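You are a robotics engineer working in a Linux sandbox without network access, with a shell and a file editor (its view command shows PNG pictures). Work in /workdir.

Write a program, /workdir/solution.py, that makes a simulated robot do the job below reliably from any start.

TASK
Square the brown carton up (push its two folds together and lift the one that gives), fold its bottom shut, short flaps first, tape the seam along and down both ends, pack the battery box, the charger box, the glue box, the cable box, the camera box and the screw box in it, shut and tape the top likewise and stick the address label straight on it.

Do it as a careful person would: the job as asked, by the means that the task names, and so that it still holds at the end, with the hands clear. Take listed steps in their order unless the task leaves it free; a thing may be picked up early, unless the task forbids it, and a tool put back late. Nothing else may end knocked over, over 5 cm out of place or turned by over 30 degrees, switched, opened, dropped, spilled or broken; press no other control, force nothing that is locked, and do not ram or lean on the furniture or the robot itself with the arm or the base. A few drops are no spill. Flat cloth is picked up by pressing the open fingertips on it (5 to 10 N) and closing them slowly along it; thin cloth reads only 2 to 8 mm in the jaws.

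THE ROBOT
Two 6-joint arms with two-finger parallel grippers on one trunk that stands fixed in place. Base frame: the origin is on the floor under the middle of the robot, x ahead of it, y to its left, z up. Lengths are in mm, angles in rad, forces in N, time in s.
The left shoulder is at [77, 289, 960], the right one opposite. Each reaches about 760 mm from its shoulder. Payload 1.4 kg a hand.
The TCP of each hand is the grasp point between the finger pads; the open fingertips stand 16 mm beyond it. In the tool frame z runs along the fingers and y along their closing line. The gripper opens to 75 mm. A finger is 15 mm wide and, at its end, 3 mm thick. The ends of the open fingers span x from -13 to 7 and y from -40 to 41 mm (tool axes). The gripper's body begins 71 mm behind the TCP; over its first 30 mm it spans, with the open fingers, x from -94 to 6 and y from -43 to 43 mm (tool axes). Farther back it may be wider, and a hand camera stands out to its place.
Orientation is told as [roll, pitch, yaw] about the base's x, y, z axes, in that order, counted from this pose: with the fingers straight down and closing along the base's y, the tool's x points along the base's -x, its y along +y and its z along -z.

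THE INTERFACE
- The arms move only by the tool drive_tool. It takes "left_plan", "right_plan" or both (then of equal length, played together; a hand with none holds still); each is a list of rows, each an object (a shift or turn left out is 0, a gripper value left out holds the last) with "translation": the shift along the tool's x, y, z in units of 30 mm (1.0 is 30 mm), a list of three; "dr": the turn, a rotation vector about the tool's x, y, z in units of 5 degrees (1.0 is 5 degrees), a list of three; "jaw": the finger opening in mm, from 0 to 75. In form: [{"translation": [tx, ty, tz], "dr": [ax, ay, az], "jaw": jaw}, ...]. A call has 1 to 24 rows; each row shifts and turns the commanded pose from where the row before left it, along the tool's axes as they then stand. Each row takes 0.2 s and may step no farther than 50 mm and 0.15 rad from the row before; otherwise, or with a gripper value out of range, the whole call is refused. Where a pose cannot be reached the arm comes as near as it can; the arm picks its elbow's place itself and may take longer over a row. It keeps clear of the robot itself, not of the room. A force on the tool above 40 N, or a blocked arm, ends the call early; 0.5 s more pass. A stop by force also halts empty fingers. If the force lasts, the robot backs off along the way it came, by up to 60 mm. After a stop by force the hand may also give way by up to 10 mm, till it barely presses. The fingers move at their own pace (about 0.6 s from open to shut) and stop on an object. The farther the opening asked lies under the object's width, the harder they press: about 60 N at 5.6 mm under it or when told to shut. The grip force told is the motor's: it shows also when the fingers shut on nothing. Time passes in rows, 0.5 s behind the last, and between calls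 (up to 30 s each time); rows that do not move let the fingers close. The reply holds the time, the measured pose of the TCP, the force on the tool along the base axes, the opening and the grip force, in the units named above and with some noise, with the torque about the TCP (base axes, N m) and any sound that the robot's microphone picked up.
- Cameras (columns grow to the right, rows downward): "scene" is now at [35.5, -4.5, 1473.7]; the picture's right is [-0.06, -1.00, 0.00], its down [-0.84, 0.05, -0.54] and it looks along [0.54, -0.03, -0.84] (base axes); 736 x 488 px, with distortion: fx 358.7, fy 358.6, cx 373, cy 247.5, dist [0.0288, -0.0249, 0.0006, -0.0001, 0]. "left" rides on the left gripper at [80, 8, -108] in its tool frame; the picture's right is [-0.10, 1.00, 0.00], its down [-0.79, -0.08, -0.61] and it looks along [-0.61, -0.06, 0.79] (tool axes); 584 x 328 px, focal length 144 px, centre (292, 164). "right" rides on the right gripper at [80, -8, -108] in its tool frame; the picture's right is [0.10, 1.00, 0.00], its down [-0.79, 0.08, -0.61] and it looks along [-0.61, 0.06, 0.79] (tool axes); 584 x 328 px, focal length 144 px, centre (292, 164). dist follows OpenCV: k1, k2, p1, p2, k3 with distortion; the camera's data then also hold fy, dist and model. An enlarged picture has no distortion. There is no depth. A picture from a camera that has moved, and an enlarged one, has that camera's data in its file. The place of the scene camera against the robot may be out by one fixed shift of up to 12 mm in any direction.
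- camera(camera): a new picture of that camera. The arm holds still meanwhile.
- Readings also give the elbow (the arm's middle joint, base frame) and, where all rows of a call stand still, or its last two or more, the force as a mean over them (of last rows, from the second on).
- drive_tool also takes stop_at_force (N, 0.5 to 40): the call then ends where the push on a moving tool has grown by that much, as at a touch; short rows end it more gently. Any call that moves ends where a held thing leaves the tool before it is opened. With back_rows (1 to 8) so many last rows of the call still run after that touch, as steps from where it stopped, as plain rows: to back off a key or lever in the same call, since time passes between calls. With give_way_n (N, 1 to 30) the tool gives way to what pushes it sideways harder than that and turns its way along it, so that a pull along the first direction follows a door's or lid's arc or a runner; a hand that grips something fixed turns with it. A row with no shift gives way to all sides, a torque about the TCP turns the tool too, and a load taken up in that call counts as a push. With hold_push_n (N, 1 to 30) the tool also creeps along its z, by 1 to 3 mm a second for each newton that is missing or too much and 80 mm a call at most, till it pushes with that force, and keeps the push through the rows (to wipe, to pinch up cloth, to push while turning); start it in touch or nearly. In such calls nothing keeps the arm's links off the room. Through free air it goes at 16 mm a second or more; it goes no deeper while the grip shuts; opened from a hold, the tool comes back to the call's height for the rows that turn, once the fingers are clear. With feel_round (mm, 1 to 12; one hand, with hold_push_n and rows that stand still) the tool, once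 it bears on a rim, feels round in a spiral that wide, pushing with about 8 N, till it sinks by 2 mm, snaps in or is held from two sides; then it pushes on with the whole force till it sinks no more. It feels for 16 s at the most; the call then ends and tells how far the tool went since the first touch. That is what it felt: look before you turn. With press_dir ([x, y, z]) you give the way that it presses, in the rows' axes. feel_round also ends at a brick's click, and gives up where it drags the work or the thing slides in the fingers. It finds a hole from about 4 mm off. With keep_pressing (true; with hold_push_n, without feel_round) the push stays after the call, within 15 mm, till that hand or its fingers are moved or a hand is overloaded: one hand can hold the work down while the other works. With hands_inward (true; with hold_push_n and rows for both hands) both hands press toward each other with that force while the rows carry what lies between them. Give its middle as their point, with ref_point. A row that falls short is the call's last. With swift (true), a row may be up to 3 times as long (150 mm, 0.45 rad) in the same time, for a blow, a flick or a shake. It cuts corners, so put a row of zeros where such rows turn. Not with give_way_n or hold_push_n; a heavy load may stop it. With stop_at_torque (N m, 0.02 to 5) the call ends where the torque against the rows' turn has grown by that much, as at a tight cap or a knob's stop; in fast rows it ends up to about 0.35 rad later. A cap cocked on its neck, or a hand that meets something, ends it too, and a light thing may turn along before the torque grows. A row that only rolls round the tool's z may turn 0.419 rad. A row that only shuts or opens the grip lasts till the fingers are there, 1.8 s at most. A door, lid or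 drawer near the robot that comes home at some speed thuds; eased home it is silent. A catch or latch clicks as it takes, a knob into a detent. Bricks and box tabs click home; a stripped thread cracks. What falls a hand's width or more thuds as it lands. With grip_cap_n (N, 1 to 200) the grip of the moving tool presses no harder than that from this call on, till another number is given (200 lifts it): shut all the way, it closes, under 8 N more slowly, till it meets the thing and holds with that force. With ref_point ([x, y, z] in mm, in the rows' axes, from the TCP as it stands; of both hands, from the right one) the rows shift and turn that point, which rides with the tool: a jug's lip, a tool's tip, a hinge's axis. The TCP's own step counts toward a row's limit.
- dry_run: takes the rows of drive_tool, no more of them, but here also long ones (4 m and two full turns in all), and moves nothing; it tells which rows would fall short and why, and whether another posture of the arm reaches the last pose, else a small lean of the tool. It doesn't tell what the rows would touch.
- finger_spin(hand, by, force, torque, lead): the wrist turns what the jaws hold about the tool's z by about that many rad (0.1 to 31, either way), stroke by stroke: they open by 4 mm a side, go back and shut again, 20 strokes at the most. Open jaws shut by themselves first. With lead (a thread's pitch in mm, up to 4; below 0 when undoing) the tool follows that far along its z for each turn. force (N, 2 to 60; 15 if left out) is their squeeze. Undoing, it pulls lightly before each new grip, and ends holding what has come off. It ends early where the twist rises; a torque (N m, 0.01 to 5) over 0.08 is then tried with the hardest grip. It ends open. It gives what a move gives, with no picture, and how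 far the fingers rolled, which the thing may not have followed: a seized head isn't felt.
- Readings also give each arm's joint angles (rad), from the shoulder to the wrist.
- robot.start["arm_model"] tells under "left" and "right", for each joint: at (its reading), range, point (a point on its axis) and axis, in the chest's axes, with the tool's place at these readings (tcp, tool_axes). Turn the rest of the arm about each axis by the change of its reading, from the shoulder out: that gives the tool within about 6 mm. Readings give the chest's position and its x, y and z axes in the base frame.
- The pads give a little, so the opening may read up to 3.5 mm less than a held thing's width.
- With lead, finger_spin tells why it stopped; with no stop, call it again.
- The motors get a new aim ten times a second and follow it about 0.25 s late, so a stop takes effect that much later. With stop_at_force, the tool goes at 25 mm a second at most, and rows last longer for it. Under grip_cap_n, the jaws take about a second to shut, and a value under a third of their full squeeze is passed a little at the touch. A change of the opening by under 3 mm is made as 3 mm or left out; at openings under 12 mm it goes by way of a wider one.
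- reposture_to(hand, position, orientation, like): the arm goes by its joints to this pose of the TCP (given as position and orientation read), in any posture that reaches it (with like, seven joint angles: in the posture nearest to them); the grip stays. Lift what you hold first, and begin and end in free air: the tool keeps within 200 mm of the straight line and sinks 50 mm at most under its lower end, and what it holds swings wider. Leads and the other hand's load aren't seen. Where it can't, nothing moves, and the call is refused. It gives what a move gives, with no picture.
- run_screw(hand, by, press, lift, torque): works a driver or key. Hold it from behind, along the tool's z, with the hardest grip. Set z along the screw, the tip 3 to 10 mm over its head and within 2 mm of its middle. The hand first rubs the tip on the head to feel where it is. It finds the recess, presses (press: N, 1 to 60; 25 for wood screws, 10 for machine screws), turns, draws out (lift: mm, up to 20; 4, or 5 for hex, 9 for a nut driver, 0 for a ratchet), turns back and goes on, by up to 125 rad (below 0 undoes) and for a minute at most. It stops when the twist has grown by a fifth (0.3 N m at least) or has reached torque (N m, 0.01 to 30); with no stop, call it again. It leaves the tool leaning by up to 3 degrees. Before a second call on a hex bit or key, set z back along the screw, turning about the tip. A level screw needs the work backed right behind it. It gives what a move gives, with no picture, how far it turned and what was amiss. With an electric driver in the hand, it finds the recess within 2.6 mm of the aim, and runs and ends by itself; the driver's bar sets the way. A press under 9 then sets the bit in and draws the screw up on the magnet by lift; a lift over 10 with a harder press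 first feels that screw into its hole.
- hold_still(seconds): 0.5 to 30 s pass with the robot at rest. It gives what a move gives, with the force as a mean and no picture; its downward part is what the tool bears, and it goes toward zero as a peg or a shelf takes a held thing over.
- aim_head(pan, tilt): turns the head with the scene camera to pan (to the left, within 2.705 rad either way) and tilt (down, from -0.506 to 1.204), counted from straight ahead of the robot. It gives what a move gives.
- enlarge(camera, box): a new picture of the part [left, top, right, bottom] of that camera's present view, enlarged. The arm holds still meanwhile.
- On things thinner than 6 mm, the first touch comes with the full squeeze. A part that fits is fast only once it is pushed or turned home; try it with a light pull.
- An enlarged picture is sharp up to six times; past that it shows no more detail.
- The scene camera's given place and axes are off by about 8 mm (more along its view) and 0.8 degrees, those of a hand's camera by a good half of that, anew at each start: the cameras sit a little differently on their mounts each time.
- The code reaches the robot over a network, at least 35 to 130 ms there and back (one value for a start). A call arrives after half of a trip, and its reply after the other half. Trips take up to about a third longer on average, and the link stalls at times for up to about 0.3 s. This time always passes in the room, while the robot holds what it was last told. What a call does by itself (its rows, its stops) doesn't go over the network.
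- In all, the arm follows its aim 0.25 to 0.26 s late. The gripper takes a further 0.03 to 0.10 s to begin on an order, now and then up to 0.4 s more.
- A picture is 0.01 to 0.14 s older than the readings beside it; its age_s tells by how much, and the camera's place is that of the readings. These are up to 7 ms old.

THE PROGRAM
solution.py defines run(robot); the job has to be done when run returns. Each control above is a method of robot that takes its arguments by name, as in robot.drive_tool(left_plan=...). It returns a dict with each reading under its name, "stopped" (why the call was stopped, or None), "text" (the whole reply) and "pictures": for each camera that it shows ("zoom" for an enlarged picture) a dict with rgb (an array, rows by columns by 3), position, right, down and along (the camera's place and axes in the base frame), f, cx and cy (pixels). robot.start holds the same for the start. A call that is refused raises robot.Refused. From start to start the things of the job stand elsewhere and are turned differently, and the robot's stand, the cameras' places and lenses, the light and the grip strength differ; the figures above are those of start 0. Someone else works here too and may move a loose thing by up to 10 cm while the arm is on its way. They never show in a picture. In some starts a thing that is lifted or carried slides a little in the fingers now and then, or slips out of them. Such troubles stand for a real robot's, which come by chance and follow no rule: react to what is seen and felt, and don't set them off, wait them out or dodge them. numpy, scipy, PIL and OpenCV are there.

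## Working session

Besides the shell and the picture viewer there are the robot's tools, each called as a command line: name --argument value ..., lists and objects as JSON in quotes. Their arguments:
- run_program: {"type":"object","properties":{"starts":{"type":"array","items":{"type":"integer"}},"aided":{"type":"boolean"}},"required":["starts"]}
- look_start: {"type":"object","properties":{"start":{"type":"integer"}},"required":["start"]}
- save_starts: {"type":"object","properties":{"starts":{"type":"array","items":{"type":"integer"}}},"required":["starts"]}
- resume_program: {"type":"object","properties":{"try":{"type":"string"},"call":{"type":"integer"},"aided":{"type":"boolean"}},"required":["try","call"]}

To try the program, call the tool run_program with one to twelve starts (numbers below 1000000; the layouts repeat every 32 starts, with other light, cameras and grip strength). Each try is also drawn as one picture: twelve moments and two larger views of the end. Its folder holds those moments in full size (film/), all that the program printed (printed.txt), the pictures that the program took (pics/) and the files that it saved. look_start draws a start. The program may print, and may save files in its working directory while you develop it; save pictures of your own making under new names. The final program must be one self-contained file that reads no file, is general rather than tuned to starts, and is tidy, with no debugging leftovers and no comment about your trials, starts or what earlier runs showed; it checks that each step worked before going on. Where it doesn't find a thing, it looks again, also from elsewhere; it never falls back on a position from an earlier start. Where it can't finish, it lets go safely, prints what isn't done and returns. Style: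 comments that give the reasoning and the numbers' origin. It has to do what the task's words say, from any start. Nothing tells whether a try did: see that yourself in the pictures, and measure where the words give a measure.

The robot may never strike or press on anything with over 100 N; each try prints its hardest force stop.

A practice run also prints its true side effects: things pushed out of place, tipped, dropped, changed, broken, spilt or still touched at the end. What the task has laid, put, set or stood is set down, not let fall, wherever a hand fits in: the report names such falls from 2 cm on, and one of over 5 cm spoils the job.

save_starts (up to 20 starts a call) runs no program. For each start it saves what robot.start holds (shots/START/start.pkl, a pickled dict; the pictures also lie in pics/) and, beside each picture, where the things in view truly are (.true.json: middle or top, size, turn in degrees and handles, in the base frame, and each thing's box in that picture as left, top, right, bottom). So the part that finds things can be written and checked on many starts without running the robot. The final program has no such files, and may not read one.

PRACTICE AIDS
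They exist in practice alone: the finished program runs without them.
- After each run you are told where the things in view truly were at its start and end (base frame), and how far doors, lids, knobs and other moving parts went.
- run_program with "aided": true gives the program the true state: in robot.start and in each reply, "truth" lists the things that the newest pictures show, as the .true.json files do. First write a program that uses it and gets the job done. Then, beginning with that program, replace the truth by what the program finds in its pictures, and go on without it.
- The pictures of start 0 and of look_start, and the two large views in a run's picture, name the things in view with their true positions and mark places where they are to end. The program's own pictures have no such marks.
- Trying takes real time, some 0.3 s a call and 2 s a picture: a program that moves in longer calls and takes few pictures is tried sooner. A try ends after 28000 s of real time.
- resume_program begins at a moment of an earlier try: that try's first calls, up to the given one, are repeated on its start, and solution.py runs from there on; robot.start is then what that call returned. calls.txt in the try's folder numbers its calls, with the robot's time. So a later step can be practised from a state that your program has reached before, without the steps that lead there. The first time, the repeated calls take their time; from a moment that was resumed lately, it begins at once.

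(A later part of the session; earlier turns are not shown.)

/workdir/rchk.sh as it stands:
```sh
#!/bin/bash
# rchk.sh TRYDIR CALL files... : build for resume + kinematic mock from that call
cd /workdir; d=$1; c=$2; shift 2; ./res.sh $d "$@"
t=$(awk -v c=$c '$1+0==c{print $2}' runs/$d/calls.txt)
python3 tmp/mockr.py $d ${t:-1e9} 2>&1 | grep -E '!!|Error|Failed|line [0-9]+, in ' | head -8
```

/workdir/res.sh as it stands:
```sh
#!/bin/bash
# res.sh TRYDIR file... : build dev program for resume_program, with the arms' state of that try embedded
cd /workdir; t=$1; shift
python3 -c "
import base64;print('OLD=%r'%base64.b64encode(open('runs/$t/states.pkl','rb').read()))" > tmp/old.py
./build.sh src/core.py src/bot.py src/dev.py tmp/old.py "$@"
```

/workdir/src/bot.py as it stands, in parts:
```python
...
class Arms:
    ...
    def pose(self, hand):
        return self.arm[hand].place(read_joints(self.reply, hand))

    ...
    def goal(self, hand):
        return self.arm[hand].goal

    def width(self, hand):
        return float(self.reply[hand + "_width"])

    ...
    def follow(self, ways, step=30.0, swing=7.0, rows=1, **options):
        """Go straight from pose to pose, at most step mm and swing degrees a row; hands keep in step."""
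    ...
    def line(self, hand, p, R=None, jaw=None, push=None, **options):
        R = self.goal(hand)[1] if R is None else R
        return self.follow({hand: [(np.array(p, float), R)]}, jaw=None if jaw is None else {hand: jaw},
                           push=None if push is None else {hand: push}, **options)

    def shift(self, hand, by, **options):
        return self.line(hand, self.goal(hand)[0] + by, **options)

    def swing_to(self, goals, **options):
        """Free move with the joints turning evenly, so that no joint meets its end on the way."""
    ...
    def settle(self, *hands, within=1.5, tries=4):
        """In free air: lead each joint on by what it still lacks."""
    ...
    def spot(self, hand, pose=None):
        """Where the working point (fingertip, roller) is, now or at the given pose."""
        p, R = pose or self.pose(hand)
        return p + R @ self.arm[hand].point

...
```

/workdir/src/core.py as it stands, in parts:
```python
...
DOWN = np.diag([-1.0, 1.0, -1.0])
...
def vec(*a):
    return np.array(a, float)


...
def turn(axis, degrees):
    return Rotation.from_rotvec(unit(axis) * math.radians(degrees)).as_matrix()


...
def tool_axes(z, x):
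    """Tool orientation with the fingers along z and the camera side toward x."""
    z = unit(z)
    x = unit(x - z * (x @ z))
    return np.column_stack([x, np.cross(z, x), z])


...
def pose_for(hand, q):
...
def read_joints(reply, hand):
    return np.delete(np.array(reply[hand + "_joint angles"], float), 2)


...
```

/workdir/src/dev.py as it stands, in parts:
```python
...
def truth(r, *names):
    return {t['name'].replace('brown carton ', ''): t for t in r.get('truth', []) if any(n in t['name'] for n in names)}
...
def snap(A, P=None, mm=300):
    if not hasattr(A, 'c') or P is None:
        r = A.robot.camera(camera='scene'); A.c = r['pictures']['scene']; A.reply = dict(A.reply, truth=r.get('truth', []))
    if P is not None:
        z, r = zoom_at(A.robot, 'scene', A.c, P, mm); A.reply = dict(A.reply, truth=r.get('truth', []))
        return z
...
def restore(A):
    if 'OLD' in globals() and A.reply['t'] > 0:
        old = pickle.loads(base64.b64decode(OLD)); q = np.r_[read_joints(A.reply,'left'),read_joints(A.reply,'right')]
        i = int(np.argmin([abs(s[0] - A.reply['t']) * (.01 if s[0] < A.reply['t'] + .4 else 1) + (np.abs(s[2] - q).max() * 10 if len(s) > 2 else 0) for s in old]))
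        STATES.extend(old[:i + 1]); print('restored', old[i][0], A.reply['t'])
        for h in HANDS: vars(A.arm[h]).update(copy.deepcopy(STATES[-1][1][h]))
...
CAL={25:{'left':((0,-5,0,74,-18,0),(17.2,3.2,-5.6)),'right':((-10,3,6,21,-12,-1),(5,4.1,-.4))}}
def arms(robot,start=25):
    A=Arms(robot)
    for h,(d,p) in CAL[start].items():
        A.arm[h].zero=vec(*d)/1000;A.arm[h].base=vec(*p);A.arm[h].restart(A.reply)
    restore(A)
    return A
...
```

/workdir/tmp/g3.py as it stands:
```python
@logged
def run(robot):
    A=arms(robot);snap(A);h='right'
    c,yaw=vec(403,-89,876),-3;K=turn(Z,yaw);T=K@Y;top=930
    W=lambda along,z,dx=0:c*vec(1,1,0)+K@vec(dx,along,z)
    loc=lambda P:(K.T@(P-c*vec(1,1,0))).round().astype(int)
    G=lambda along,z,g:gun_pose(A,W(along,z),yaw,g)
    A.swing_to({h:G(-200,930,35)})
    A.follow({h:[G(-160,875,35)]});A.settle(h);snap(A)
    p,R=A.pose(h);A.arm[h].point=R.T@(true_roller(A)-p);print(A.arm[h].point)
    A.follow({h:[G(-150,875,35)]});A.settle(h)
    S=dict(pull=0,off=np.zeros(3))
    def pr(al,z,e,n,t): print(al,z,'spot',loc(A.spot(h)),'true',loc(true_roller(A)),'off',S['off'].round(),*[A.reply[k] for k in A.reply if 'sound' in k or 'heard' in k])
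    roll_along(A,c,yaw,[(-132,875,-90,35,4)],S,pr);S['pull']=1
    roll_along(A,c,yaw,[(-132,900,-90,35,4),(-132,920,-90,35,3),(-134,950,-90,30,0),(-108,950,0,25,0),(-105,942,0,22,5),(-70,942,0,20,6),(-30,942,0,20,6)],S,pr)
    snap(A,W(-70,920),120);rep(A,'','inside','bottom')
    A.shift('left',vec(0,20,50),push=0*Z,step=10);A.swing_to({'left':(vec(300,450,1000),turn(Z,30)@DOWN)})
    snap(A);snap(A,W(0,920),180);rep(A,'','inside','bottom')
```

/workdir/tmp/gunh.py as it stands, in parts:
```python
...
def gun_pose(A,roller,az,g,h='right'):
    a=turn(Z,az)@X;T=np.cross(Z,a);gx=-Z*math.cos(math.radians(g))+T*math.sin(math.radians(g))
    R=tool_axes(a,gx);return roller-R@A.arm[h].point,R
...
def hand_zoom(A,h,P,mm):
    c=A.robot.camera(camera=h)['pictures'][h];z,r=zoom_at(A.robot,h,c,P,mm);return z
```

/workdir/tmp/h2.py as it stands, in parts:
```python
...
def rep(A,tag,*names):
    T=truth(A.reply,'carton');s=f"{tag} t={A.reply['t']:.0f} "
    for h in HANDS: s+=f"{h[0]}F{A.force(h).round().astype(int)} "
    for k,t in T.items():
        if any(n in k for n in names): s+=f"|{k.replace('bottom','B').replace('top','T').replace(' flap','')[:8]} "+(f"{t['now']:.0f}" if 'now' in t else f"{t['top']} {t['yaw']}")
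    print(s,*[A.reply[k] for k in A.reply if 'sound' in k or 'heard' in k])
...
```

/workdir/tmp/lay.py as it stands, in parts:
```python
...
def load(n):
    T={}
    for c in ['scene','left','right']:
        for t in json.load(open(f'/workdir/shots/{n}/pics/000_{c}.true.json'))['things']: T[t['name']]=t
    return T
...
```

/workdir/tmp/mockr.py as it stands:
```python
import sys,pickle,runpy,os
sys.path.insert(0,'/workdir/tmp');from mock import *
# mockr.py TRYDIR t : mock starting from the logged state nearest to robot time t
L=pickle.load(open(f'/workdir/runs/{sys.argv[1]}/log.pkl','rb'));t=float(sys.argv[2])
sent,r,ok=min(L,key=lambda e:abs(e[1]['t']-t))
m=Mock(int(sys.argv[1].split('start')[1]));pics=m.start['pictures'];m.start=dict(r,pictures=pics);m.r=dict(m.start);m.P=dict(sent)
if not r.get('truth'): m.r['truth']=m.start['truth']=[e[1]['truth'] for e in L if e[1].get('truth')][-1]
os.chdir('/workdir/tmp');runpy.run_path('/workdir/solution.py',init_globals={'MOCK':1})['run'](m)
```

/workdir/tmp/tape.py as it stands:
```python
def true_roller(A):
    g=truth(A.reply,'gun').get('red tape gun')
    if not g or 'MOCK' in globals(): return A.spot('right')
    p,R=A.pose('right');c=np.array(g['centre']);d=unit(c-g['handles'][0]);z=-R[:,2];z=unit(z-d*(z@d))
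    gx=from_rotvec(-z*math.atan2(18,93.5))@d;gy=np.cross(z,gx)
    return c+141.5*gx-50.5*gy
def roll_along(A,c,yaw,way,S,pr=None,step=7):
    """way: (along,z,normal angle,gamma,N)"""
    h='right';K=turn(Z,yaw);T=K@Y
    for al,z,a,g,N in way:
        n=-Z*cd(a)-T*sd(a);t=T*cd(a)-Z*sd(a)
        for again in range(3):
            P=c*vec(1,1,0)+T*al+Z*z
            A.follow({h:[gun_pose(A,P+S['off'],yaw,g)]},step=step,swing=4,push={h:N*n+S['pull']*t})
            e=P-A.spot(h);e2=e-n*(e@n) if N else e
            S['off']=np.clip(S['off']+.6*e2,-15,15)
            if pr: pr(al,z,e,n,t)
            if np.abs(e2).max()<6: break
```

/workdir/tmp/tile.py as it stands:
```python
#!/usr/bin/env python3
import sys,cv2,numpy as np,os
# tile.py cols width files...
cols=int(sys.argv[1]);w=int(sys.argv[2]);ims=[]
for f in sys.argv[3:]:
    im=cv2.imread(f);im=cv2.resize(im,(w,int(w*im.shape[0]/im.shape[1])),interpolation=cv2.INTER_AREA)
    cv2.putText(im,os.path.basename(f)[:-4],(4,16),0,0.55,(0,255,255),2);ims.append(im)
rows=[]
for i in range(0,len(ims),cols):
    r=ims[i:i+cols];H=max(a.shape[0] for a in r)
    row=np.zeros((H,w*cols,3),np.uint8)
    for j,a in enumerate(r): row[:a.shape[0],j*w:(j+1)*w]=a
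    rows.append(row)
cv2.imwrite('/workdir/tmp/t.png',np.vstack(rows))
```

resume_program --try "041_start25" --call 181 --aided true

```text
start 25: the program ran to its end; ended at 325 s after 27 calls; force stops 0; side effects: order gun is still touched; picture: runs/044_start25/film.png
truly, at the start (base frame, mm): battery box middle [387.0, 116.0, 749.0], turned -144.0 degrees; brown carton inside top [445.0, -105.0, 828.0], turned -90.0 degrees; charger box middle [601.0, 267.0, 757.0], turned 140.0 degrees; glue box middle [444.0, 211.0, 753.0], turned -178.0 degrees; cable box middle [515.0, 85.0, 752.0], turned -2.0 degrees; camera box middle [432.0, 336.0, 751.0], turned -15.0 degrees; screw box middle [550.0, 158.0, 750.0], turned -67.0 degrees; address label middle [665.0, 150.0, 815.0], turned -90.0 degrees; brown carton left bottom flap middle [400.0, -70.0, 749.0], turned to 0.0 degrees (shut 90.0, open 0.0); brown carton front bottom flap middle [396.0, -105.0, 742.0], turned to 0.0 degrees (shut 90.0, open 0.0); brown carton left wall middle [490.0, -70.0, 749.0], turned to 2.0 degrees (shut 90.0, open 0.0); brown carton back bottom flap middle [396.0, -275.0, 752.0], turned to 0.0 degrees (shut 90.0, open 0.0); brown carton back wall middle [490.0, -275.0, 752.0], turned to 178.0 degrees (shut 90.0, open 0.0); brown carton left top flap middle [580.0, -70.0, 749.0], turned to 0.0 degrees (shut 90.0, open 0.0); brown carton front top flap middle [584.0, -105.0, 742.0], turned to 0.0 degrees (shut 90.0, open 0.0); brown carton back top flap middle [584.0, -275.0, 752.0], turned to 0.0 degrees (shut 90.0, open 0.0)
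truly, at the end (base frame, mm): brown carton middle [316.0, -83.0, 876.0], turned -93.0 degrees; battery box middle [387.0, 116.0, 749.0], turned -144.0 degrees; brown carton inside top [403.0, -88.0, 921.0], turned -93.0 degrees; charger box middle [601.0, 267.0, 757.0], turned 140.0 degrees; glue box middle [444.0, 211.0, 753.0], turned -178.0 degrees; cable box middle [515.0, 95.0, 752.0], turned 4.0 degrees; camera box middle [432.0, 336.0, 751.0], turned -15.0 degrees; screw box middle [550.0, 158.0, 750.0], turned -67.0 degrees; address label middle [665.0, 150.0, 815.0], turned -90.0 degrees; red tape gun middle [386.0, -210.0, 1060.0], turned 68.0 degrees; brown carton right bottom flap middle [397.0, -165.0, 921.0], turned to 92.3 degrees (shut 90.0, open 0.0); brown carton front bottom flap middle [359.0, -85.0, 927.0], turned to 90.4 degrees (shut 90.0, open 0.0); brown carton back bottom flap middle [447.0, -88.0, 927.0], turned to 90.4 degrees (shut 90.0, open 0.0); brown carton right wall middle [396.0, -208.0, 876.0], turned to 90.9 degrees (shut 90.0, open 0.0); brown carton left bottom flap middle [408.0, -8.0, 921.0], turned to 93.2 degrees (shut 90.0, open 0.0); brown carton back wall middle [490.0, -90.0, 876.0], turned to 89.1 degrees (shut 90.0, open 0.0)
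truly, parts that move: brown carton left bottom flap turns from 90 (shut) to 0 (open) degrees: 0 at the start, 0 to 93.4 on the way, 93.2 at the end; brown carton front bottom flap turns from 90 (shut) to 0 (open) degrees: 0 at the start, 0 to 90.4 on the way, 90.4 at the end; brown carton left wall turns from 90 (shut) to 0 (open) degrees: 2 at the start, 2 to 90.9 on the way, 90.9 at the end; brown carton back bottom flap turns from 90 (shut) to 0 (open) degrees: 0 at the start, 0 to 90.4 on the way, 90.4 at the end; brown carton back wall turns from 90 (shut) to 0 (open) degrees: 178 at the start, 89.1 to 178 on the way, 89.1 at the end; brown carton left top flap turns from 90 (shut) to 0 (open) degrees: 0 at the start, 0 to 0.7 on the way, 0.7 at the end; brown carton front top flap turns from 90 (shut) to 0 (open) degrees: 0 at the start, 0 to 0 on the way, 0 at the end; brown carton back top flap turns from 90 (shut) to 0 (open) degrees: 0 at the start, 0 to 0 on the way, 0 at the end
restored 292.0 291.6
[195.23  20.18  14.44]
-132 875 spot [   0 -130  876] true [   2 -132  876] off [ 0. -0. -0.]
-132 900 spot [   5 -130  908] true [   6 -133  907] off [-3.  0. -5.] rip
-132 900 spot [   3 -130  910] true [   3 -133  910] off [ -5.   0. -11.]
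-132 900 spot [   1 -130  903] true [   2 -133  903] off [ -5.   0. -13.]
-132 920 spot [  -3 -130  918] true [  -4 -133  917] off [ -3.   0. -12.]
-134 950 spot [   5 -135  949] true [   4 -135  948] off [ -6.   1. -11.]
-108 950 spot [ -5 -98 945] true [ -6 -99 944] off [-3. -5. -8.]
-108 950 spot [  -1 -104  946] true [  -1 -105  944] off [-2. -8. -6.]
-105 942 spot [   0 -104  939] true [  -1 -103  942] off [-2. -8. -6.] rip
-70 942 spot [  3 -75 940] true [  4 -74 943] off [-4. -5. -6.] rip
-30 942 spot [  1 -29 940] true [  1 -29 942] off [-5. -6. -6.] rip
 t=318 lF[  0   1 -16] rF[-5 -1 -3] |inside [403.0, -88.0, 921.0] -93.0|left B 93|front B 90|back B 90 rip
 t=325 lF[0 0 1] rF[-5 -1 -3] |inside [403.0, -88.0, 921.0] -93.0|right B 92|front B 90|back B 90|left B 93
```

```bash
cd /workdir; python3 tmp/tile.py 2 700 runs/044_start25/pics/*zoom.png; tail -1 runs/044_start25/calls.txt
```

```text
208 325.2 s enlarge
```

View /workdir/tmp/t.png

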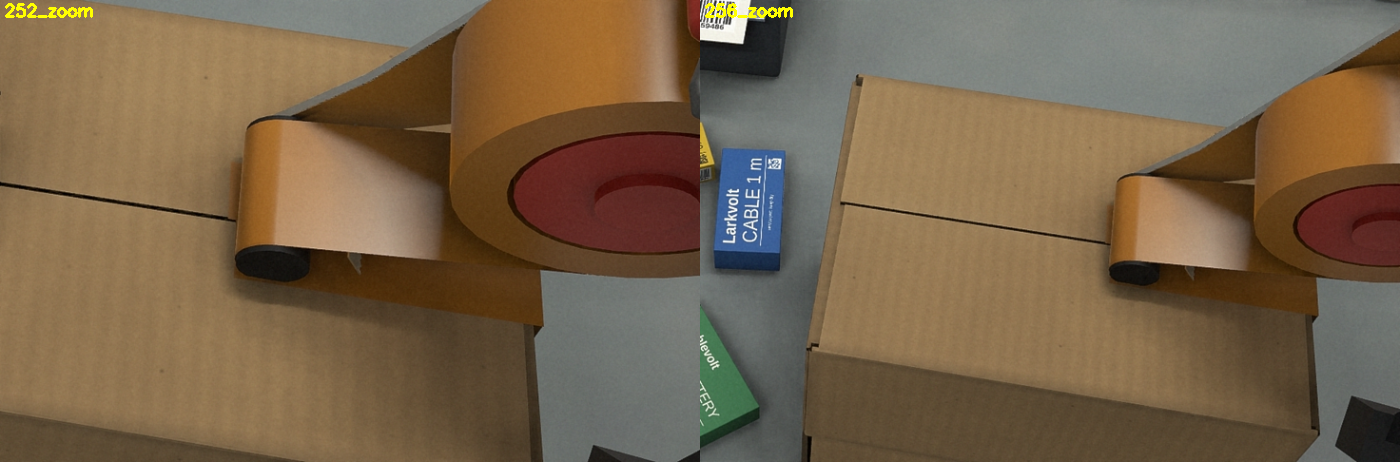

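```bash
cd /workdir; cat > tmp/g4.py <<'E'
@logged
def run(robot):
    A=arms(robot);snap(A);h='right'
    c,yaw=vec(403,-88,876),-3;K=turn(Z,yaw);T=K@Y;top=930
    W=lambda along,z,dx=0:c*vec(1,1,0)+K@vec(dx,along,z)
    loc=lambda P:(K.T@(P-c*vec(1,1,0))).round().astype(int)
    S=dict(pull=1,off=vec(-5,-6,-6))
    def pr(al,z,e,n,t): print(al,z,'spot',loc(A.spot(h)),'true',loc(true_roller(A)),'off',S['off'].round(),truth(A.reply,'inside').get('inside',{}).get('top'),*[A.reply[k] for k in A.reply if 'sound' in k or 'heard' in k])
    roll_along(A,c,yaw,[(20,942,0,5,6),(70,942,0,-15,6),(108,942,0,-35,5),(112,943,0,-40,1.5),(142,945,0,-50,0),(140,915,90,-60,0)],S,pr)
    snap(A,W(100,910),150)
    roll_along(A,c,yaw,[(134,912,90,-60,2),(134,890,90,-60,2),(134,868,90,-60,2)],S,pr)
    snap(A,W(100,910),150)
    roll_along(A,c,yaw,[(134,868,90,-50,2),(135,868,90,-42,2),(138,868,90,-35,2),(141,868,90,-25,1)],S,pr)
    snap(A,W(100,910),150)
    roll_along(A,c,yaw,[(160,880,90,-25,0),(170,980,90,-25,0)],S,pr,step=12)
    A.follow({h:[gun_pose(A,W(-200,1000),yaw,0)]});snap(A);snap(A,W(0,920),200)
    rep(A,'','inside','bottom')
    A.swing_to({'left':(vec(400,200,950),tool_axes(vec(0,-1,-.3),-Z))});hand_zoom(A,'left',W(123,890),150)
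E
./rchk.sh 044_start25 208 tmp/h2.py tmp/gunh.py tmp/tape.py tmp/g4.py
```

```text
(no output)
```

resume_program --try "044_start25" --call 208 --aided true

```text
start 25: the program ran to its end; ended at 372 s after 55 calls; force stops 0; side effects: order gun on the floor; picture: runs/045_start25/film.png
truly, at the start (base frame, mm): battery box middle [387.0, 116.0, 749.0], turned -144.0 degrees; brown carton inside top [445.0, -105.0, 828.0], turned -90.0 degrees; charger box middle [601.0, 267.0, 757.0], turned 140.0 degrees; glue box middle [444.0, 211.0, 753.0], turned -178.0 degrees; cable box middle [515.0, 85.0, 752.0], turned -2.0 degrees; camera box middle [432.0, 336.0, 751.0], turned -15.0 degrees; screw box middle [550.0, 158.0, 750.0], turned -67.0 degrees; address label middle [665.0, 150.0, 815.0], turned -90.0 degrees; brown carton left bottom flap middle [400.0, -70.0, 749.0], turned to 0.0 degrees (shut 90.0, open 0.0); brown carton front bottom flap middle [396.0, -105.0, 742.0], turned to 0.0 degrees (shut 90.0, open 0.0); brown carton left wall middle [490.0, -70.0, 749.0], turned to 2.0 degrees (shut 90.0, open 0.0); brown carton back bottom flap middle [396.0, -275.0, 752.0], turned to 0.0 degrees (shut 90.0, open 0.0); brown carton back wall middle [490.0, -275.0, 752.0], turned to 178.0 degrees (shut 90.0, open 0.0); brown carton left top flap middle [580.0, -70.0, 749.0], turned to 0.0 degrees (shut 90.0, open 0.0); brown carton front top flap middle [584.0, -105.0, 742.0], turned to 0.0 degrees (shut 90.0, open 0.0); brown carton back top flap middle [584.0, -275.0, 752.0], turned to 0.0 degrees (shut 90.0, open 0.0)
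truly, at the end (base frame, mm): brown carton middle [316.0, -82.0, 876.0], turned -93.0 degrees; battery box middle [387.0, 116.0, 749.0], turned -144.0 degrees; charger box middle [601.0, 267.0, 757.0], turned 140.0 degrees; glue box middle [444.0, 211.0, 753.0], turned -178.0 degrees; cable box middle [515.0, 95.0, 752.0], turned 4.0 degrees; camera box middle [432.0, 336.0, 751.0], turned -15.0 degrees; screw box middle [550.0, 158.0, 750.0], turned -67.0 degrees; address label middle [665.0, 150.0, 815.0], turned -90.0 degrees; brown carton back bottom flap middle [455.0, -87.0, 953.0], turned to 53.5 degrees (shut 90.0, open 0.0); brown carton front bottom flap middle [350.0, -84.0, 953.0], turned to 52.9 degrees (shut 90.0, open 0.0); brown carton right bottom flap middle [398.0, -164.0, 921.0], turned to 92.3 degrees (shut 90.0, open 0.0); brown carton left bottom flap middle [408.0, -7.0, 921.0], turned to 93.1 degrees (shut 90.0, open 0.0); brown carton right wall middle [397.0, -207.0, 876.0], turned to 90.9 degrees (shut 90.0, open 0.0); brown carton back wall middle [490.0, -89.0, 876.0], turned to 89.1 degrees (shut 90.0, open 0.0); brown carton left wall middle [409.0, 36.0, 876.0], turned to 90.9 degrees (shut 90.0, open 0.0); brown carton front top flap middle [317.0, -82.0, 783.0], turned to 0.8 degrees (shut 90.0, open 0.0)
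truly, parts that move: brown carton left bottom flap turns from 90 (shut) to 0 (open) degrees: 0 at the start, 0 to 93.3 on the way, 93.1 at the end; brown carton front bottom flap turns from 90 (shut) to 0 (open) degrees: 0 at the start, 0 to 88.6 on the way, 52.9 at the end; brown carton left wall turns from 90 (shut) to 0 (open) degrees: 2 at the start, 2 to 90.9 on the way, 90.9 at the end; brown carton back bottom flap turns from 90 (shut) to 0 (open) degrees: 0 at the start, 0 to 90.4 on the way, 53.5 at the end; brown carton back wall turns from 90 (shut) to 0 (open) degrees: 178 at the start, 89.1 to 178 on the way, 89.1 at the end; brown carton left top flap turns from 90 (shut) to 0 (open) degrees: 0 at the start, 0 to 0.7 on the way, 0.7 at the end; brown carton front top flap turns from 90 (shut) to 0 (open) degrees: 0 at the start, 0 to 0.8 on the way, 0.8 at the end; brown carton back top flap turns from 90 (shut) to 0 (open) degrees: 0 at the start, 0 to 0 on the way, 0 at the end
 -77 1171] true [  12  -77 1171] off [-15.  15. -15.] None
   cut short: {'right': 'row 1 (row 1: joint 4 at its end (1 is at the shoulder); short by 23.0 mm and 0.14 rad)'}
138 868 spot [  12  -78 1173] true [  12  -78 1173] off [-15.  15. -15.] None
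   cut short: {'right': 'row 1 (row 1: joint 4 at its end (1 is at the shoulder); short by 23.0 mm and 0.14 rad)'}
138 868 spot [  10  -77 1176] true [  10  -77 1176] off [-15.  15. -15.] None
   cut short: {'right': 'row 1 (row 1: joint 4 at its end (1 is at the shoulder); short by 23.0 mm and 0.14 rad)'}
141 868 spot [  11  -77 1179] true [  11  -77 1179] off [-15.  15. -15.] None
   cut short: {'right': 'row 1 (row 1: joint 4 at its end (1 is at the shoulder); short by 24.0 mm and 0.14 rad)'}
141 868 spot [  11  -77 1179] true [  11  -77 1179] off [-15.  15. -15.] None
   cut short: {'right': 'row 1 (row 1: joint 4 at its end (1 is at the shoulder); short by 24.0 mm and 0.14 rad)'}
141 868 spot [  11  -77 1179] true [  11  -77 1179] off [-15.  15. -15.] None
   cut short: {'right': 'row 1 (row 1: joint 4 at its end (1 is at the shoulder); short by 23.0 mm and 0.14 rad)'}
160 880 spot [  10  -76 1181] true [  10  -76 1181] off [-14.  15. -15.] None
   cut short: {'right': 'row 1 (row 1: joint 4 at its end (1 is at the shoulder); short by 24.0 mm and 0.14 rad)'}
160 880 spot [  10  -77 1182] true [  10  -77 1182] off [-12.  15. -15.] None
   cut short: {'right': 'row 1 (row 1: joint 4 at its end (1 is at the shoulder); short by 22.0 mm and 0.14 rad)'}
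160 880 spot [  10  -76 1184] true [  10  -76 1184] off [-11.  15. -15.] None
   cut short: {'right': 'row 1 (row 1: joint 4 at its end (1 is at the shoulder); short by 24.0 mm and 0.122 rad)'}
170 980 spot [  10  -75 1184] true [  10  -75 1184] off [ -9.  15. -15.] None
   cut short: {'right': 'row 1 (row 1: joint 4 at its end (1 is at the shoulder); short by 24.0 mm and 0.122 rad)'}
170 980 spot [  10  -76 1186] true [  10  -76 1186] off [ -8.  15. -15.] None
   cut short: {'right': 'row 1 (row 1: joint 4 at its end (1 is at the shoulder); short by 24.0 mm and 0.122 rad)'}
170 980 spot [   9  -74 1188] true [   9  -74 1188] off [ -5.  15. -15.] None
   cut short: {'right': 'row 1 (row 1: joint 4 at its end (1 is at the shoulder); short by 24.0 mm and 0.14 rad)'}
 t=370 lF[ 141 -161 -356] rF[363 -17  55] |back B 54|front B 53|right B 92|left B 93
   cut short: {'left': 'row 8 (row 8: joint 4 at its end (1 is at the shoulder); short by 13.0 mm and 0.035 rad)'}
```

```bash
cd /workdir; head -12 runs/045_start25/printed.txt | cut -c1-200; python3 -c "
import pickle
S=pickle.load(open('runs/044_start25/states.pkl','rb'));print([s[0] for s in S][-8:])"; tail -6 runs/044_start25/calls.txt; sed -n 205,214p runs/045_start25/calls.txt
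```

```text
restored 122.2 325.1
   cut short: {'right': 'row 12 (row 12: joint 4 at its end (1 is at the shoulder); short by 7.0 mm and 0.052 rad)'}
20 942 spot [  16  -86 1136] true [  16  -86 1136] off [-11.  15.  -6.] None
   cut short: {'right': 'row 1 (row 1: joint 4 at its end (1 is at the shoulder); short by 22.0 mm and 0.14 rad)'}
20 942 spot [  16  -86 1138] true [  16  -86 1138] off [-15.  15.  -6.] None
   cut short: {'right': 'row 1 (row 1: joint 4 at its end (1 is at the shoulder); short by 22.0 mm and 0.14 rad)'}
20 942 spot [  16  -86 1139] true [  16  -86 1139] off [-15.  15.  -6.] None
   cut short: {'right': 'row 1 (row 1: joint 4 at its end (1 is at the shoulder); short by 22.0 mm and 0.14 rad)'}
70 942 spot [  16  -86 1139] true [  16  -86 1139] off [-15.  15.  -6.] None
   cut short: {'right': 'row 1 (row 1: joint 4 at its end (1 is at the shoulder); short by 22.0 mm and 0.14 rad)'}
70 942 spot [  16  -86 1141] true [  16  -86 1141] off [-15.  15.  -6.] None
   cut short: {'right': 'row 1 (row 1: joint 4 at its end (1 is at the shoulder); short by 22.0 mm and 0.14 rad)'}
[310.6, 312.6, 313.6, 314.6, 316.4, 318.4, 320.4, 325.0]
203 318.4 s drive_tool
204 318.6 s enlarge
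205 320.4 s drive_tool
206 325.0 s drive_tool
207 325.1 s camera
208 325.2 s enlarge
205 320.3 s drive_tool
206 324.9 s drive_tool
207 325.0 s camera
208 325.1 s enlarge
209 325.2 s camera
210 328.3 s drive_tool
211 329.1 s drive_tool
212 330.0 s drive_tool
213 330.9 s drive_tool
214 331.8 s drive_tool
```

View /workdir/runs/045_start25/film.png

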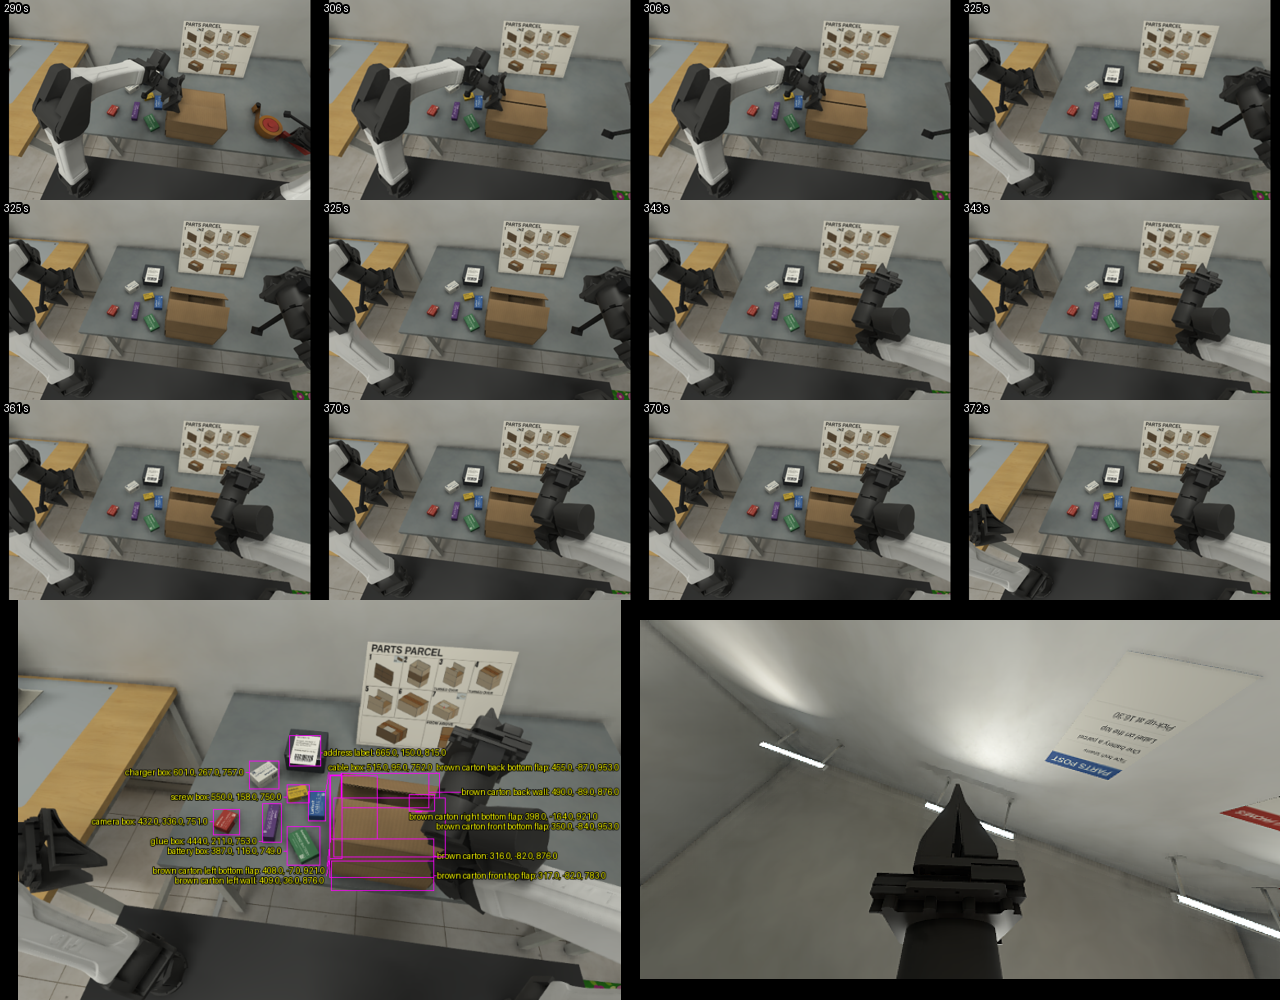

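```bash
cd /workdir; ls runs/045_start25/film runs/044_start25/film; python3 - <<'E'
from PIL import Image
import glob
fs=[sorted(glob.glob(f'/workdir/runs/{r}/film/*'))[i] for r,i in (('045_start25',0),('044_start25',0),('041_start25',10),('041_start25',11))]
W=Image.new('RGB',(1400,600))
for i,f in enumerate(fs):
    im=Image.open(f);w,h=im.size;print(f,im.size);W.paste(im.crop((int(w*.68),int(h*.3),w,int(h*.95))).resize((350,600)),(350*i,0))
W.save('/workdir/tmp/t.png')
E
sed -n 172,186p runs/045_start25/calls.txt | tr '\n' ';'; echo; sed -n 172,186p runs/044_start25/calls.txt| tr '\n' ';'
```

```text
runs/044_start25/film:
00_290s.png
01_290s.png
02_292s.png
03_292s.png
04_299s.png
05_299s.png
06_316s.png
07_316s.png
08_325s.png
09_325s.png
10_325s.png
11_325s.png

runs/045_start25/film:
00_290s.png
01_306s.png
02_306s.png
03_325s.png
04_325s.png
05_325s.png
06_343s.png
07_343s.png
08_361s.png
09_370s.png
10_370s.png
11_372s.png
/workdir/runs/045_start25/film/00_290s.png (640, 400)
/workdir/runs/044_start25/film/00_290s.png (640, 400)
/workdir/runs/041_start25/film/10_286s.png (640, 400)
/workdir/runs/041_start25/film/11_292s.png (640, 400)
172 282.4 s drive_tool;173 283.1 s drive_tool;174 283.9 s drive_tool;175 285.5 s drive_tool;176 286.3 s drive_tool;177 287.1 s drive_tool;178 287.9 s drive_tool;179 288.8 s drive_tool;180 290.0 s drive_tool;181 291.6 s drive_tool;182 291.7 s camera;183 296.4 s drive_tool;184 297.5 s drive_tool;185 298.3 s drive_tool;186 299.1 s drive_tool;
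172 282.4 s drive_tool;173 283.1 s drive_tool;174 283.9 s drive_tool;175 285.5 s drive_tool;176 286.3 s drive_tool;177 287.1 s drive_tool;178 287.9 s drive_tool;179 288.8 s drive_tool;180 290.0 s drive_tool;181 291.6 s drive_tool;182 291.7 s camera;183 296.4 s drive_tool;184 297.6 s drive_tool;185 298.4 s drive_tool;186 299.2 s drive_tool;
```

View /workdir/tmp/t.png

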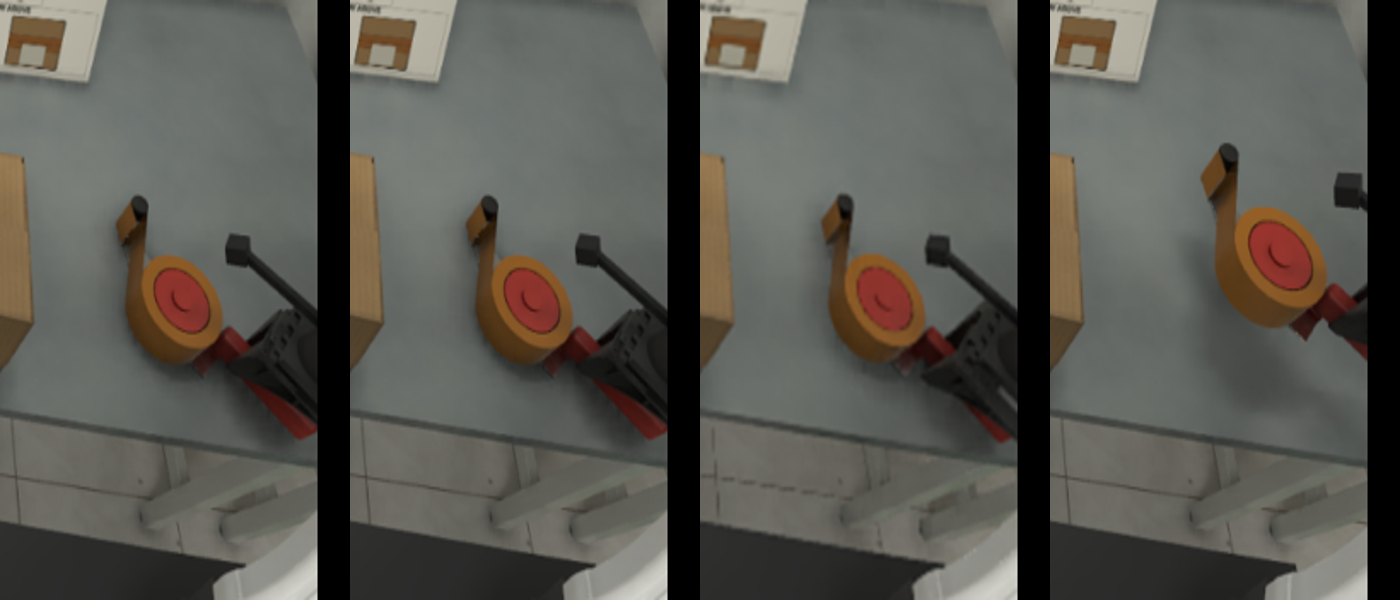

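```bash
cd /workdir; cat > tmp/inhand.py <<'E'
import sys
exec(open('src/core.py').read()+open('src/bot.py').read()+open('src/dev.py').read())
for run in sys.argv[1:]:
    L=pickle.load(open(f'runs/{run}/log.pkl','rb'));print(run);last=None
    d,b=CAL[25]['right']
    for sent,r,ok in L:
        g=truth(r,'gun').get('red tape gun')
        if not g or r['right_width']>30: continue
        p,R=pose_for('right',read_joints(r,'right')+vec(*d)/1000);p=p+vec(*b)
        c,hd=R.T@(np.array(g['centre'])-p),R.T@(np.array(g['handles'][0])-p)
        s=np.r_[c,hd]
        if last is None or np.abs(s-last).max()>1.6: print('  t',r['t'],'w',r['right_width'],r['right_grip_force'],'centre',c.round(),'handle',hd.round(),'pitch %.1f'%math.degrees(math.atan2(c[2]-hd[2],c[0]-hd[0])));last=s
E
python3 tmp/inhand.py 041_start25 042_start25 043_start25 044_start25; grep -l "take_gun\|grab_gun" runs/*/solution.py | tr '\n' ' '
```

```text
041_start25
  t 268.4 w 21.9 59.2 centre [-70.  17.  -7.] handle [23. -5. -7.] pitch -179.8
  t 290.0 w 21.9 59.2 centre [ 52. -18.   0.] handle [-40.   3.  -0.] pitch 0.2
  t 292.0 w 21.9 58.7 centre [ 50. -19.   2.] handle [-42.   3.   1.] pitch 0.9
042_start25
  t 296.6 w 21.9 58.9 centre [ 51. -25.  -1.] handle [-41.  -3.  -3.] pitch 1.2
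  t 298.8 w 21.9 59.2 centre [ 52. -23.  -0.] handle [-40.  -1.  -3.] pitch 1.7
  t 302.8 w 21.9 59.0 centre [ 51. -26.  -0.] handle [-41.  -2.  -3.] pitch 1.9
  t 305.2 w 21.9 58.6 centre [ 50. -27.  -1.] handle [-42.  -3.  -3.] pitch 1.6
  t 312.2 w 21.9 58.8 centre [ 52. -27.  -2.] handle [-40.  -3.  -4.] pitch 1.2
  t 314.4 w 21.9 58.9 centre [ 52. -25.  -2.] handle [-40.  -1.  -4.] pitch 1.7
  t 318.6 w 21.9 59.4 centre [ 53. -27.  -1.] handle [-38.  -2.  -4.] pitch 1.4
043_start25
  t 296.4 w 21.9 58.9 centre [ 50. -23.  -0.] handle [-42.  -1.  -3.] pitch 1.4
  t 299.1 w 21.9 59.3 centre [ 53. -22.  -0.] handle [-40.  -1.  -2.] pitch 1.0
  t 303.7 w 21.9 58.8 centre [ 50. -25.   0.] handle [-43.  -2.  -2.] pitch 1.5
  t 306.5 w 21.9 58.9 centre [ 51. -25.  -1.] handle [-42.  -2.  -4.] pitch 1.8
  t 311.5 w 21.9 59.6 centre [ 52. -26.  -1.] handle [-40.  -2.  -4.] pitch 2.2
  t 314.4 w 21.9 59.6 centre [ 52. -29.  -1.] handle [-39.  -4.  -3.] pitch 1.4
  t 321.3 w 21.9 59.9 centre [ 53. -26.  -2.] handle [-39.  -2.  -4.] pitch 1.7
044_start25
  t 296.4 w 21.9 58.9 centre [ 51. -24.   4.] handle [-41.  -2.  -5.] pitch 5.4
  t 298.4 w 21.9 59.2 centre [ 52. -22.   5.] handle [-40.   1.  -3.] pitch 5.0
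  t 300.1 w 21.9 58.8 centre [ 52. -24.   3.] handle [-40.  -1.  -5.] pitch 4.9
  t 302.4 w 21.9 59.1 centre [ 53. -22.   4.] handle [-39.  -0.  -4.] pitch 4.9
  t 303.2 w 21.9 59.2 centre [ 52. -24.   4.] handle [-40.  -2.  -4.] pitch 5.1
  t 304.4 w 21.9 58.7 centre [ 51. -25.   4.] handle [-42.  -3.  -5.] pitch 5.7
  t 310.6 w 21.9 59.5 centre [ 53. -24.   3.] handle [-40.  -1.  -6.] pitch 5.1
  t 314.6 w 21.9 58.5 centre [ 50. -22.   2.] handle [-42.  -0.  -6.] pitch 5.2
  t 320.4 w 21.9 59.2 centre [ 51. -24.   3.] handle [-42.  -2.  -6.] pitch 5.7
runs/022_start25/solution.py runs/023_start25/solution.py runs/024_start25/solution.py runs/025_start25/solution.py runs/026_start25/solution.py runs/027_start25/solution.py runs/028_start25/solution.py runs/041_start25/solution.py runs/042_start25/solution.py runs/043_start25/solution.py runs/044_start25/solution.py runs/045_start25/solution.py 
```

```bash
cd /workdir; cat > tmp/g5.py <<'E'
exec(open('src/core.py').read()+open('src/bot.py').read()+open('src/dev.py').read())
L=pickle.load(open('runs/041_start25/log.pkl','rb'));q0=read_joints(L[-1][1],'right')
L=pickle.load(open('runs/044_start25/log.pkl','rb'));q1=read_joints(L[0][1],'right')
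print(q0,q1)
for t in np.linspace(0,1,11):
    p,R=pose_for('right',q0+(q1-q0)*t);print(p.round(),(p+R@vec(196,32,0)).round(),(p+R@vec(88,-26,0)).round(),'moment y %.2f z %.2f'%tuple((R.T@np.cross(R@vec(.075,-.018,0),-4.4*Z))[1:]))
E
python3 tmp/g5.py
```

```text
[-0.78  0.59  1.49  1.03  1.58  1.6 ] [-0.75 -0.46  2.6  -0.6   0.87  0.61]
[ 387. -564.  872.] [ 551. -451.  872.] [ 433. -484.  871.] moment y -0.33 z -0.01
[ 402. -560.  892.] [ 551. -430.  907.] [ 439. -476.  891.] moment y -0.32 z -0.07
[ 414. -555.  913.] [ 544. -407.  938.] [ 441. -467.  910.] moment y -0.31 z -0.12
[ 422. -548.  937.] [ 530. -382.  962.] [ 440. -458.  927.] moment y -0.28 z -0.17
[ 428. -538.  961.] [ 511. -358.  978.] [ 436. -448.  943.] moment y -0.25 z -0.21
[ 429. -525.  985.] [ 489. -336.  986.] [ 429. -439.  955.] moment y -0.21 z -0.24
[ 427. -511. 1009.] [ 466. -317.  987.] [ 422. -430.  966.] moment y -0.17 z -0.25
[ 421. -494. 1031.] [ 443. -303.  980.] [ 414. -422.  974.] moment y -0.13 z -0.24
[ 412. -475. 1051.] [ 423. -294.  968.] [ 405. -415.  982.] moment y -0.08 z -0.22
[ 400. -454. 1068.] [ 407. -292.  954.] [ 397. -409.  988.] moment y -0.03 z -0.18
[ 385. -431. 1083.] [ 395. -295.  938.] [ 388. -404.  995.] moment y 0.01 z -0.12
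```

```bash
cd /workdir; cat > tmp/g6.py <<'E'
@logged
def run(robot):
    A=arms(robot);snap(A);h='right';last=[None]
    def pr(tag):
        g=truth(A.reply,'gun').get('red tape gun')
        if not g: print(tag,'unseen');return
        p,R=A.pose(h);c,hd=R.T@(np.array(g['centre'])-p),R.T@(np.array(g['handles'][0])-p);s=np.r_[c,hd]
        if last[0] is None or np.abs(s-last[0]).max()>2.2: print(tag,'t',A.reply['t'],A.width(h),c.round(),hd.round(),'pitch %.1f'%math.degrees(math.atan2(c[2]-hd[2],c[0]-hd[0])));last[0]=s
    A.shift(h,vec(40,40,0),step=10);p,R=A.goal(h);pr('start')
    for i in range(6): A.reply=robot.hold_still(seconds=10);pr('still')
    for step in (6,15,40):
        for i in range(4):
            for d in (vec(0,-80,60),vec(0,0,0)): A.line(h,p+d,step=step);pr(f'step{step}')
    for swing in (2,7):
        for i in range(3):
            for a in (30,0): A.line(h,p+60*Z,turn(R[:,0],-a)@R,swing=swing);pr(f'swing{swing}')
    print('end',A.reply['t'])
E
./rchk.sh 041_start25 181 tmp/h2.py tmp/gunh.py tmp/g6.py
```

```text
(no output)
```

resume_program --try "041_start25" --call 181 --aided true

```text
start 25: the program ran to its end; ended at 448 s after 44 calls; force stops 0; side effects: order carton back bottom is still touched; order carton front bottom is still touched; order gun is still touched; picture: runs/046_start25/film.png
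truly, at the start (base frame, mm): battery box middle [387.0, 116.0, 749.0], turned -144.0 degrees; brown carton inside top [445.0, -105.0, 828.0], turned -90.0 degrees; charger box middle [601.0, 267.0, 757.0], turned 140.0 degrees; glue box middle [444.0, 211.0, 753.0], turned -178.0 degrees; cable box middle [515.0, 85.0, 752.0], turned -2.0 degrees; camera box middle [432.0, 336.0, 751.0], turned -15.0 degrees; screw box middle [550.0, 158.0, 750.0], turned -67.0 degrees; address label middle [665.0, 150.0, 815.0], turned -90.0 degrees; brown carton left bottom flap middle [400.0, -70.0, 749.0], turned to 0.0 degrees (shut 90.0, open 0.0); brown carton front bottom flap middle [396.0, -105.0, 742.0], turned to 0.0 degrees (shut 90.0, open 0.0); brown carton left wall middle [490.0, -70.0, 749.0], turned to 2.0 degrees (shut 90.0, open 0.0); brown carton back bottom flap middle [396.0, -275.0, 752.0], turned to 0.0 degrees (shut 90.0, open 0.0); brown carton back wall middle [490.0, -275.0, 752.0], turned to 178.0 degrees (shut 90.0, open 0.0); brown carton left top flap middle [580.0, -70.0, 749.0], turned to 0.0 degrees (shut 90.0, open 0.0); brown carton front top flap middle [584.0, -105.0, 742.0], turned to 0.0 degrees (shut 90.0, open 0.0); brown carton back top flap middle [584.0, -275.0, 752.0], turned to 0.0 degrees (shut 90.0, open 0.0)
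truly, at the end (base frame, mm): brown carton middle [316.0, -84.0, 876.0], turned -93.0 degrees; battery box middle [387.0, 116.0, 749.0], turned -144.0 degrees; brown carton inside top [403.0, -88.0, 921.0], turned -93.0 degrees; charger box middle [601.0, 267.0, 757.0], turned 140.0 degrees; glue box middle [444.0, 211.0, 753.0], turned -178.0 degrees; cable box middle [515.0, 95.0, 752.0], turned 4.0 degrees; camera box middle [432.0, 336.0, 751.0], turned -15.0 degrees; screw box middle [550.0, 158.0, 750.0], turned -67.0 degrees; address label middle [665.0, 150.0, 815.0], turned -90.0 degrees; brown carton left bottom flap middle [408.0, -8.0, 921.0], turned to 93.4 degrees (shut 90.0, open 0.0); brown carton left wall middle [410.0, 35.0, 876.0], turned to 90.9 degrees (shut 90.0, open 0.0); red tape gun middle [448.0, -466.0, 925.0], turned 47.0 degrees; brown carton front bottom flap middle [359.0, -86.0, 928.0], turned to 89.4 degrees (shut 90.0, open 0.0); brown carton back bottom flap middle [447.0, -88.0, 927.0], turned to 90.4 degrees (shut 90.0, open 0.0); brown carton back wall middle [490.0, -91.0, 876.0], turned to 89.1 degrees (shut 90.0, open 0.0); brown carton right bottom flap middle [398.0, -166.0, 921.0], turned to 92.3 degrees (shut 90.0, open 0.0)
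truly, parts that move: brown carton left bottom flap turns from 90 (shut) to 0 (open) degrees: 0 at the start, 0 to 93.4 on the way, 93.4 at the end; brown carton front bottom flap turns from 90 (shut) to 0 (open) degrees: 0 at the start, 0 to 89.4 on the way, 89.4 at the end; brown carton left wall turns from 90 (shut) to 0 (open) degrees: 2 at the start, 2 to 90.9 on the way, 90.9 at the end; brown carton back bottom flap turns from 90 (shut) to 0 (open) degrees: 0 at the start, 0 to 90.4 on the way, 90.4 at the end; brown carton back wall turns from 90 (shut) to 0 (open) degrees: 178 at the start, 89.1 to 178 on the way, 89.1 at the end; brown carton left top flap turns from 90 (shut) to 0 (open) degrees: 0 at the start, 0 to 0.7 on the way, 0.7 at the end; brown carton front top flap turns from 90 (shut) to 0 (open) degrees: 0 at the start, 0 to 0 on the way, 0 at the end; brown carton back top flap turns from 90 (shut) to 0 (open) degrees: 0 at the start, 0 to 0 on the way, 0 at the end
restored 292.0 291.6
start t 293.5 21.9 [ 52. -20.  -0.] [-40.   2.  -2.] pitch 1.0
step40 t 407.4 21.9 [ 54. -20.   1.] [-37.   2.  -1.] pitch 1.5
step40 t 408.6 21.9 [ 52. -22.   1.] [-40.   1.  -0.] pitch 1.1
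step40 t 414.6 21.9 [ 54. -20.   2.] [-38.   3.  -1.] pitch 1.7
swing2 t 419.4 21.9 [ 51. -22.   3.] [-42.   0.  -3.] pitch 3.6
swing2 t 423.0 21.9 [ 53. -21.   3.] [-38.   1.  -4.] pitch 4.5
swing2 t 426.6 21.9 [ 51. -21.   4.] [-41.   1.  -3.] pitch 4.0
swing2 t 430.2 21.9 [ 53. -21.   3.] [-38.   1.  -4.] pitch 4.4
swing2 t 433.9 21.9 [ 52. -22.   3.] [-40.   0.  -3.] pitch 4.0
swing2 t 437.5 21.9 [ 54. -21.   2.] [-38.   2.  -4.] pitch 3.6
swing7 t 439.3 21.9 [ 51. -22.   5.] [-41.  -0.  -3.] pitch 4.5
swing7 t 440.9 21.9 [ 53. -21.   3.] [-38.   1.  -4.] pitch 4.2
swing7 t 442.7 21.9 [ 51. -22.   5.] [-41.   1.  -3.] pitch 4.4
swing7 t 444.3 21.9 [ 54. -21.   8.] [-38.   2.  -6.] pitch 8.7
swing7 t 446.1 21.9 [ 51. -21.   9.] [-41.   0.  -5.] pitch 8.7
swing7 t 447.7 21.9 [ 54. -22.   8.] [-37.   1.  -6.] pitch 8.7
end 447.7
```

```bash
cd /workdir
python3 - <<'E'
s=open('/workdir/src/dev.py').read()
s=s.replace("(np.abs(s[2] - q).max() * 10 if len(s) > 2 else 0)","(np.abs(s[2] - q).max() * 10 if len(s) > 2 else 5)")
open('/workdir/src/dev.py','w').write(s)
a=open('/workdir/tmp/g3.py').read();b=open('/workdir/tmp/g4.py').read()
a=a[:a.index("    snap(A,W(-70,920),120)")]+"    A.shift('left',vec(0,20,50),push=0*Z,step=10);A.swing_to({'left':(vec(300,450,1000),turn(Z,30)@DOWN)});snap(A)\n"
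a=a.replace("A.settle(h);snap(A)\n","A.settle(h);snap(A);assert A.width(h)>15\n").replace("def pr(al,z,e,n,t): print(","def pr(al,z,e,n,t):\n        if al>0: print(").replace("S['off'].round(),","S['off'].round(),truth(A.reply,'inside').get('inside',{}).get('top'),")
open('/workdir/tmp/g7.py','w').write(a+b[b.index("    roll_along"):])
E
./rchk.sh 041_start25 181 tmp/h2.py tmp/gunh.py tmp/tape.py tmp/g7.py
```

```text
(no output)
```

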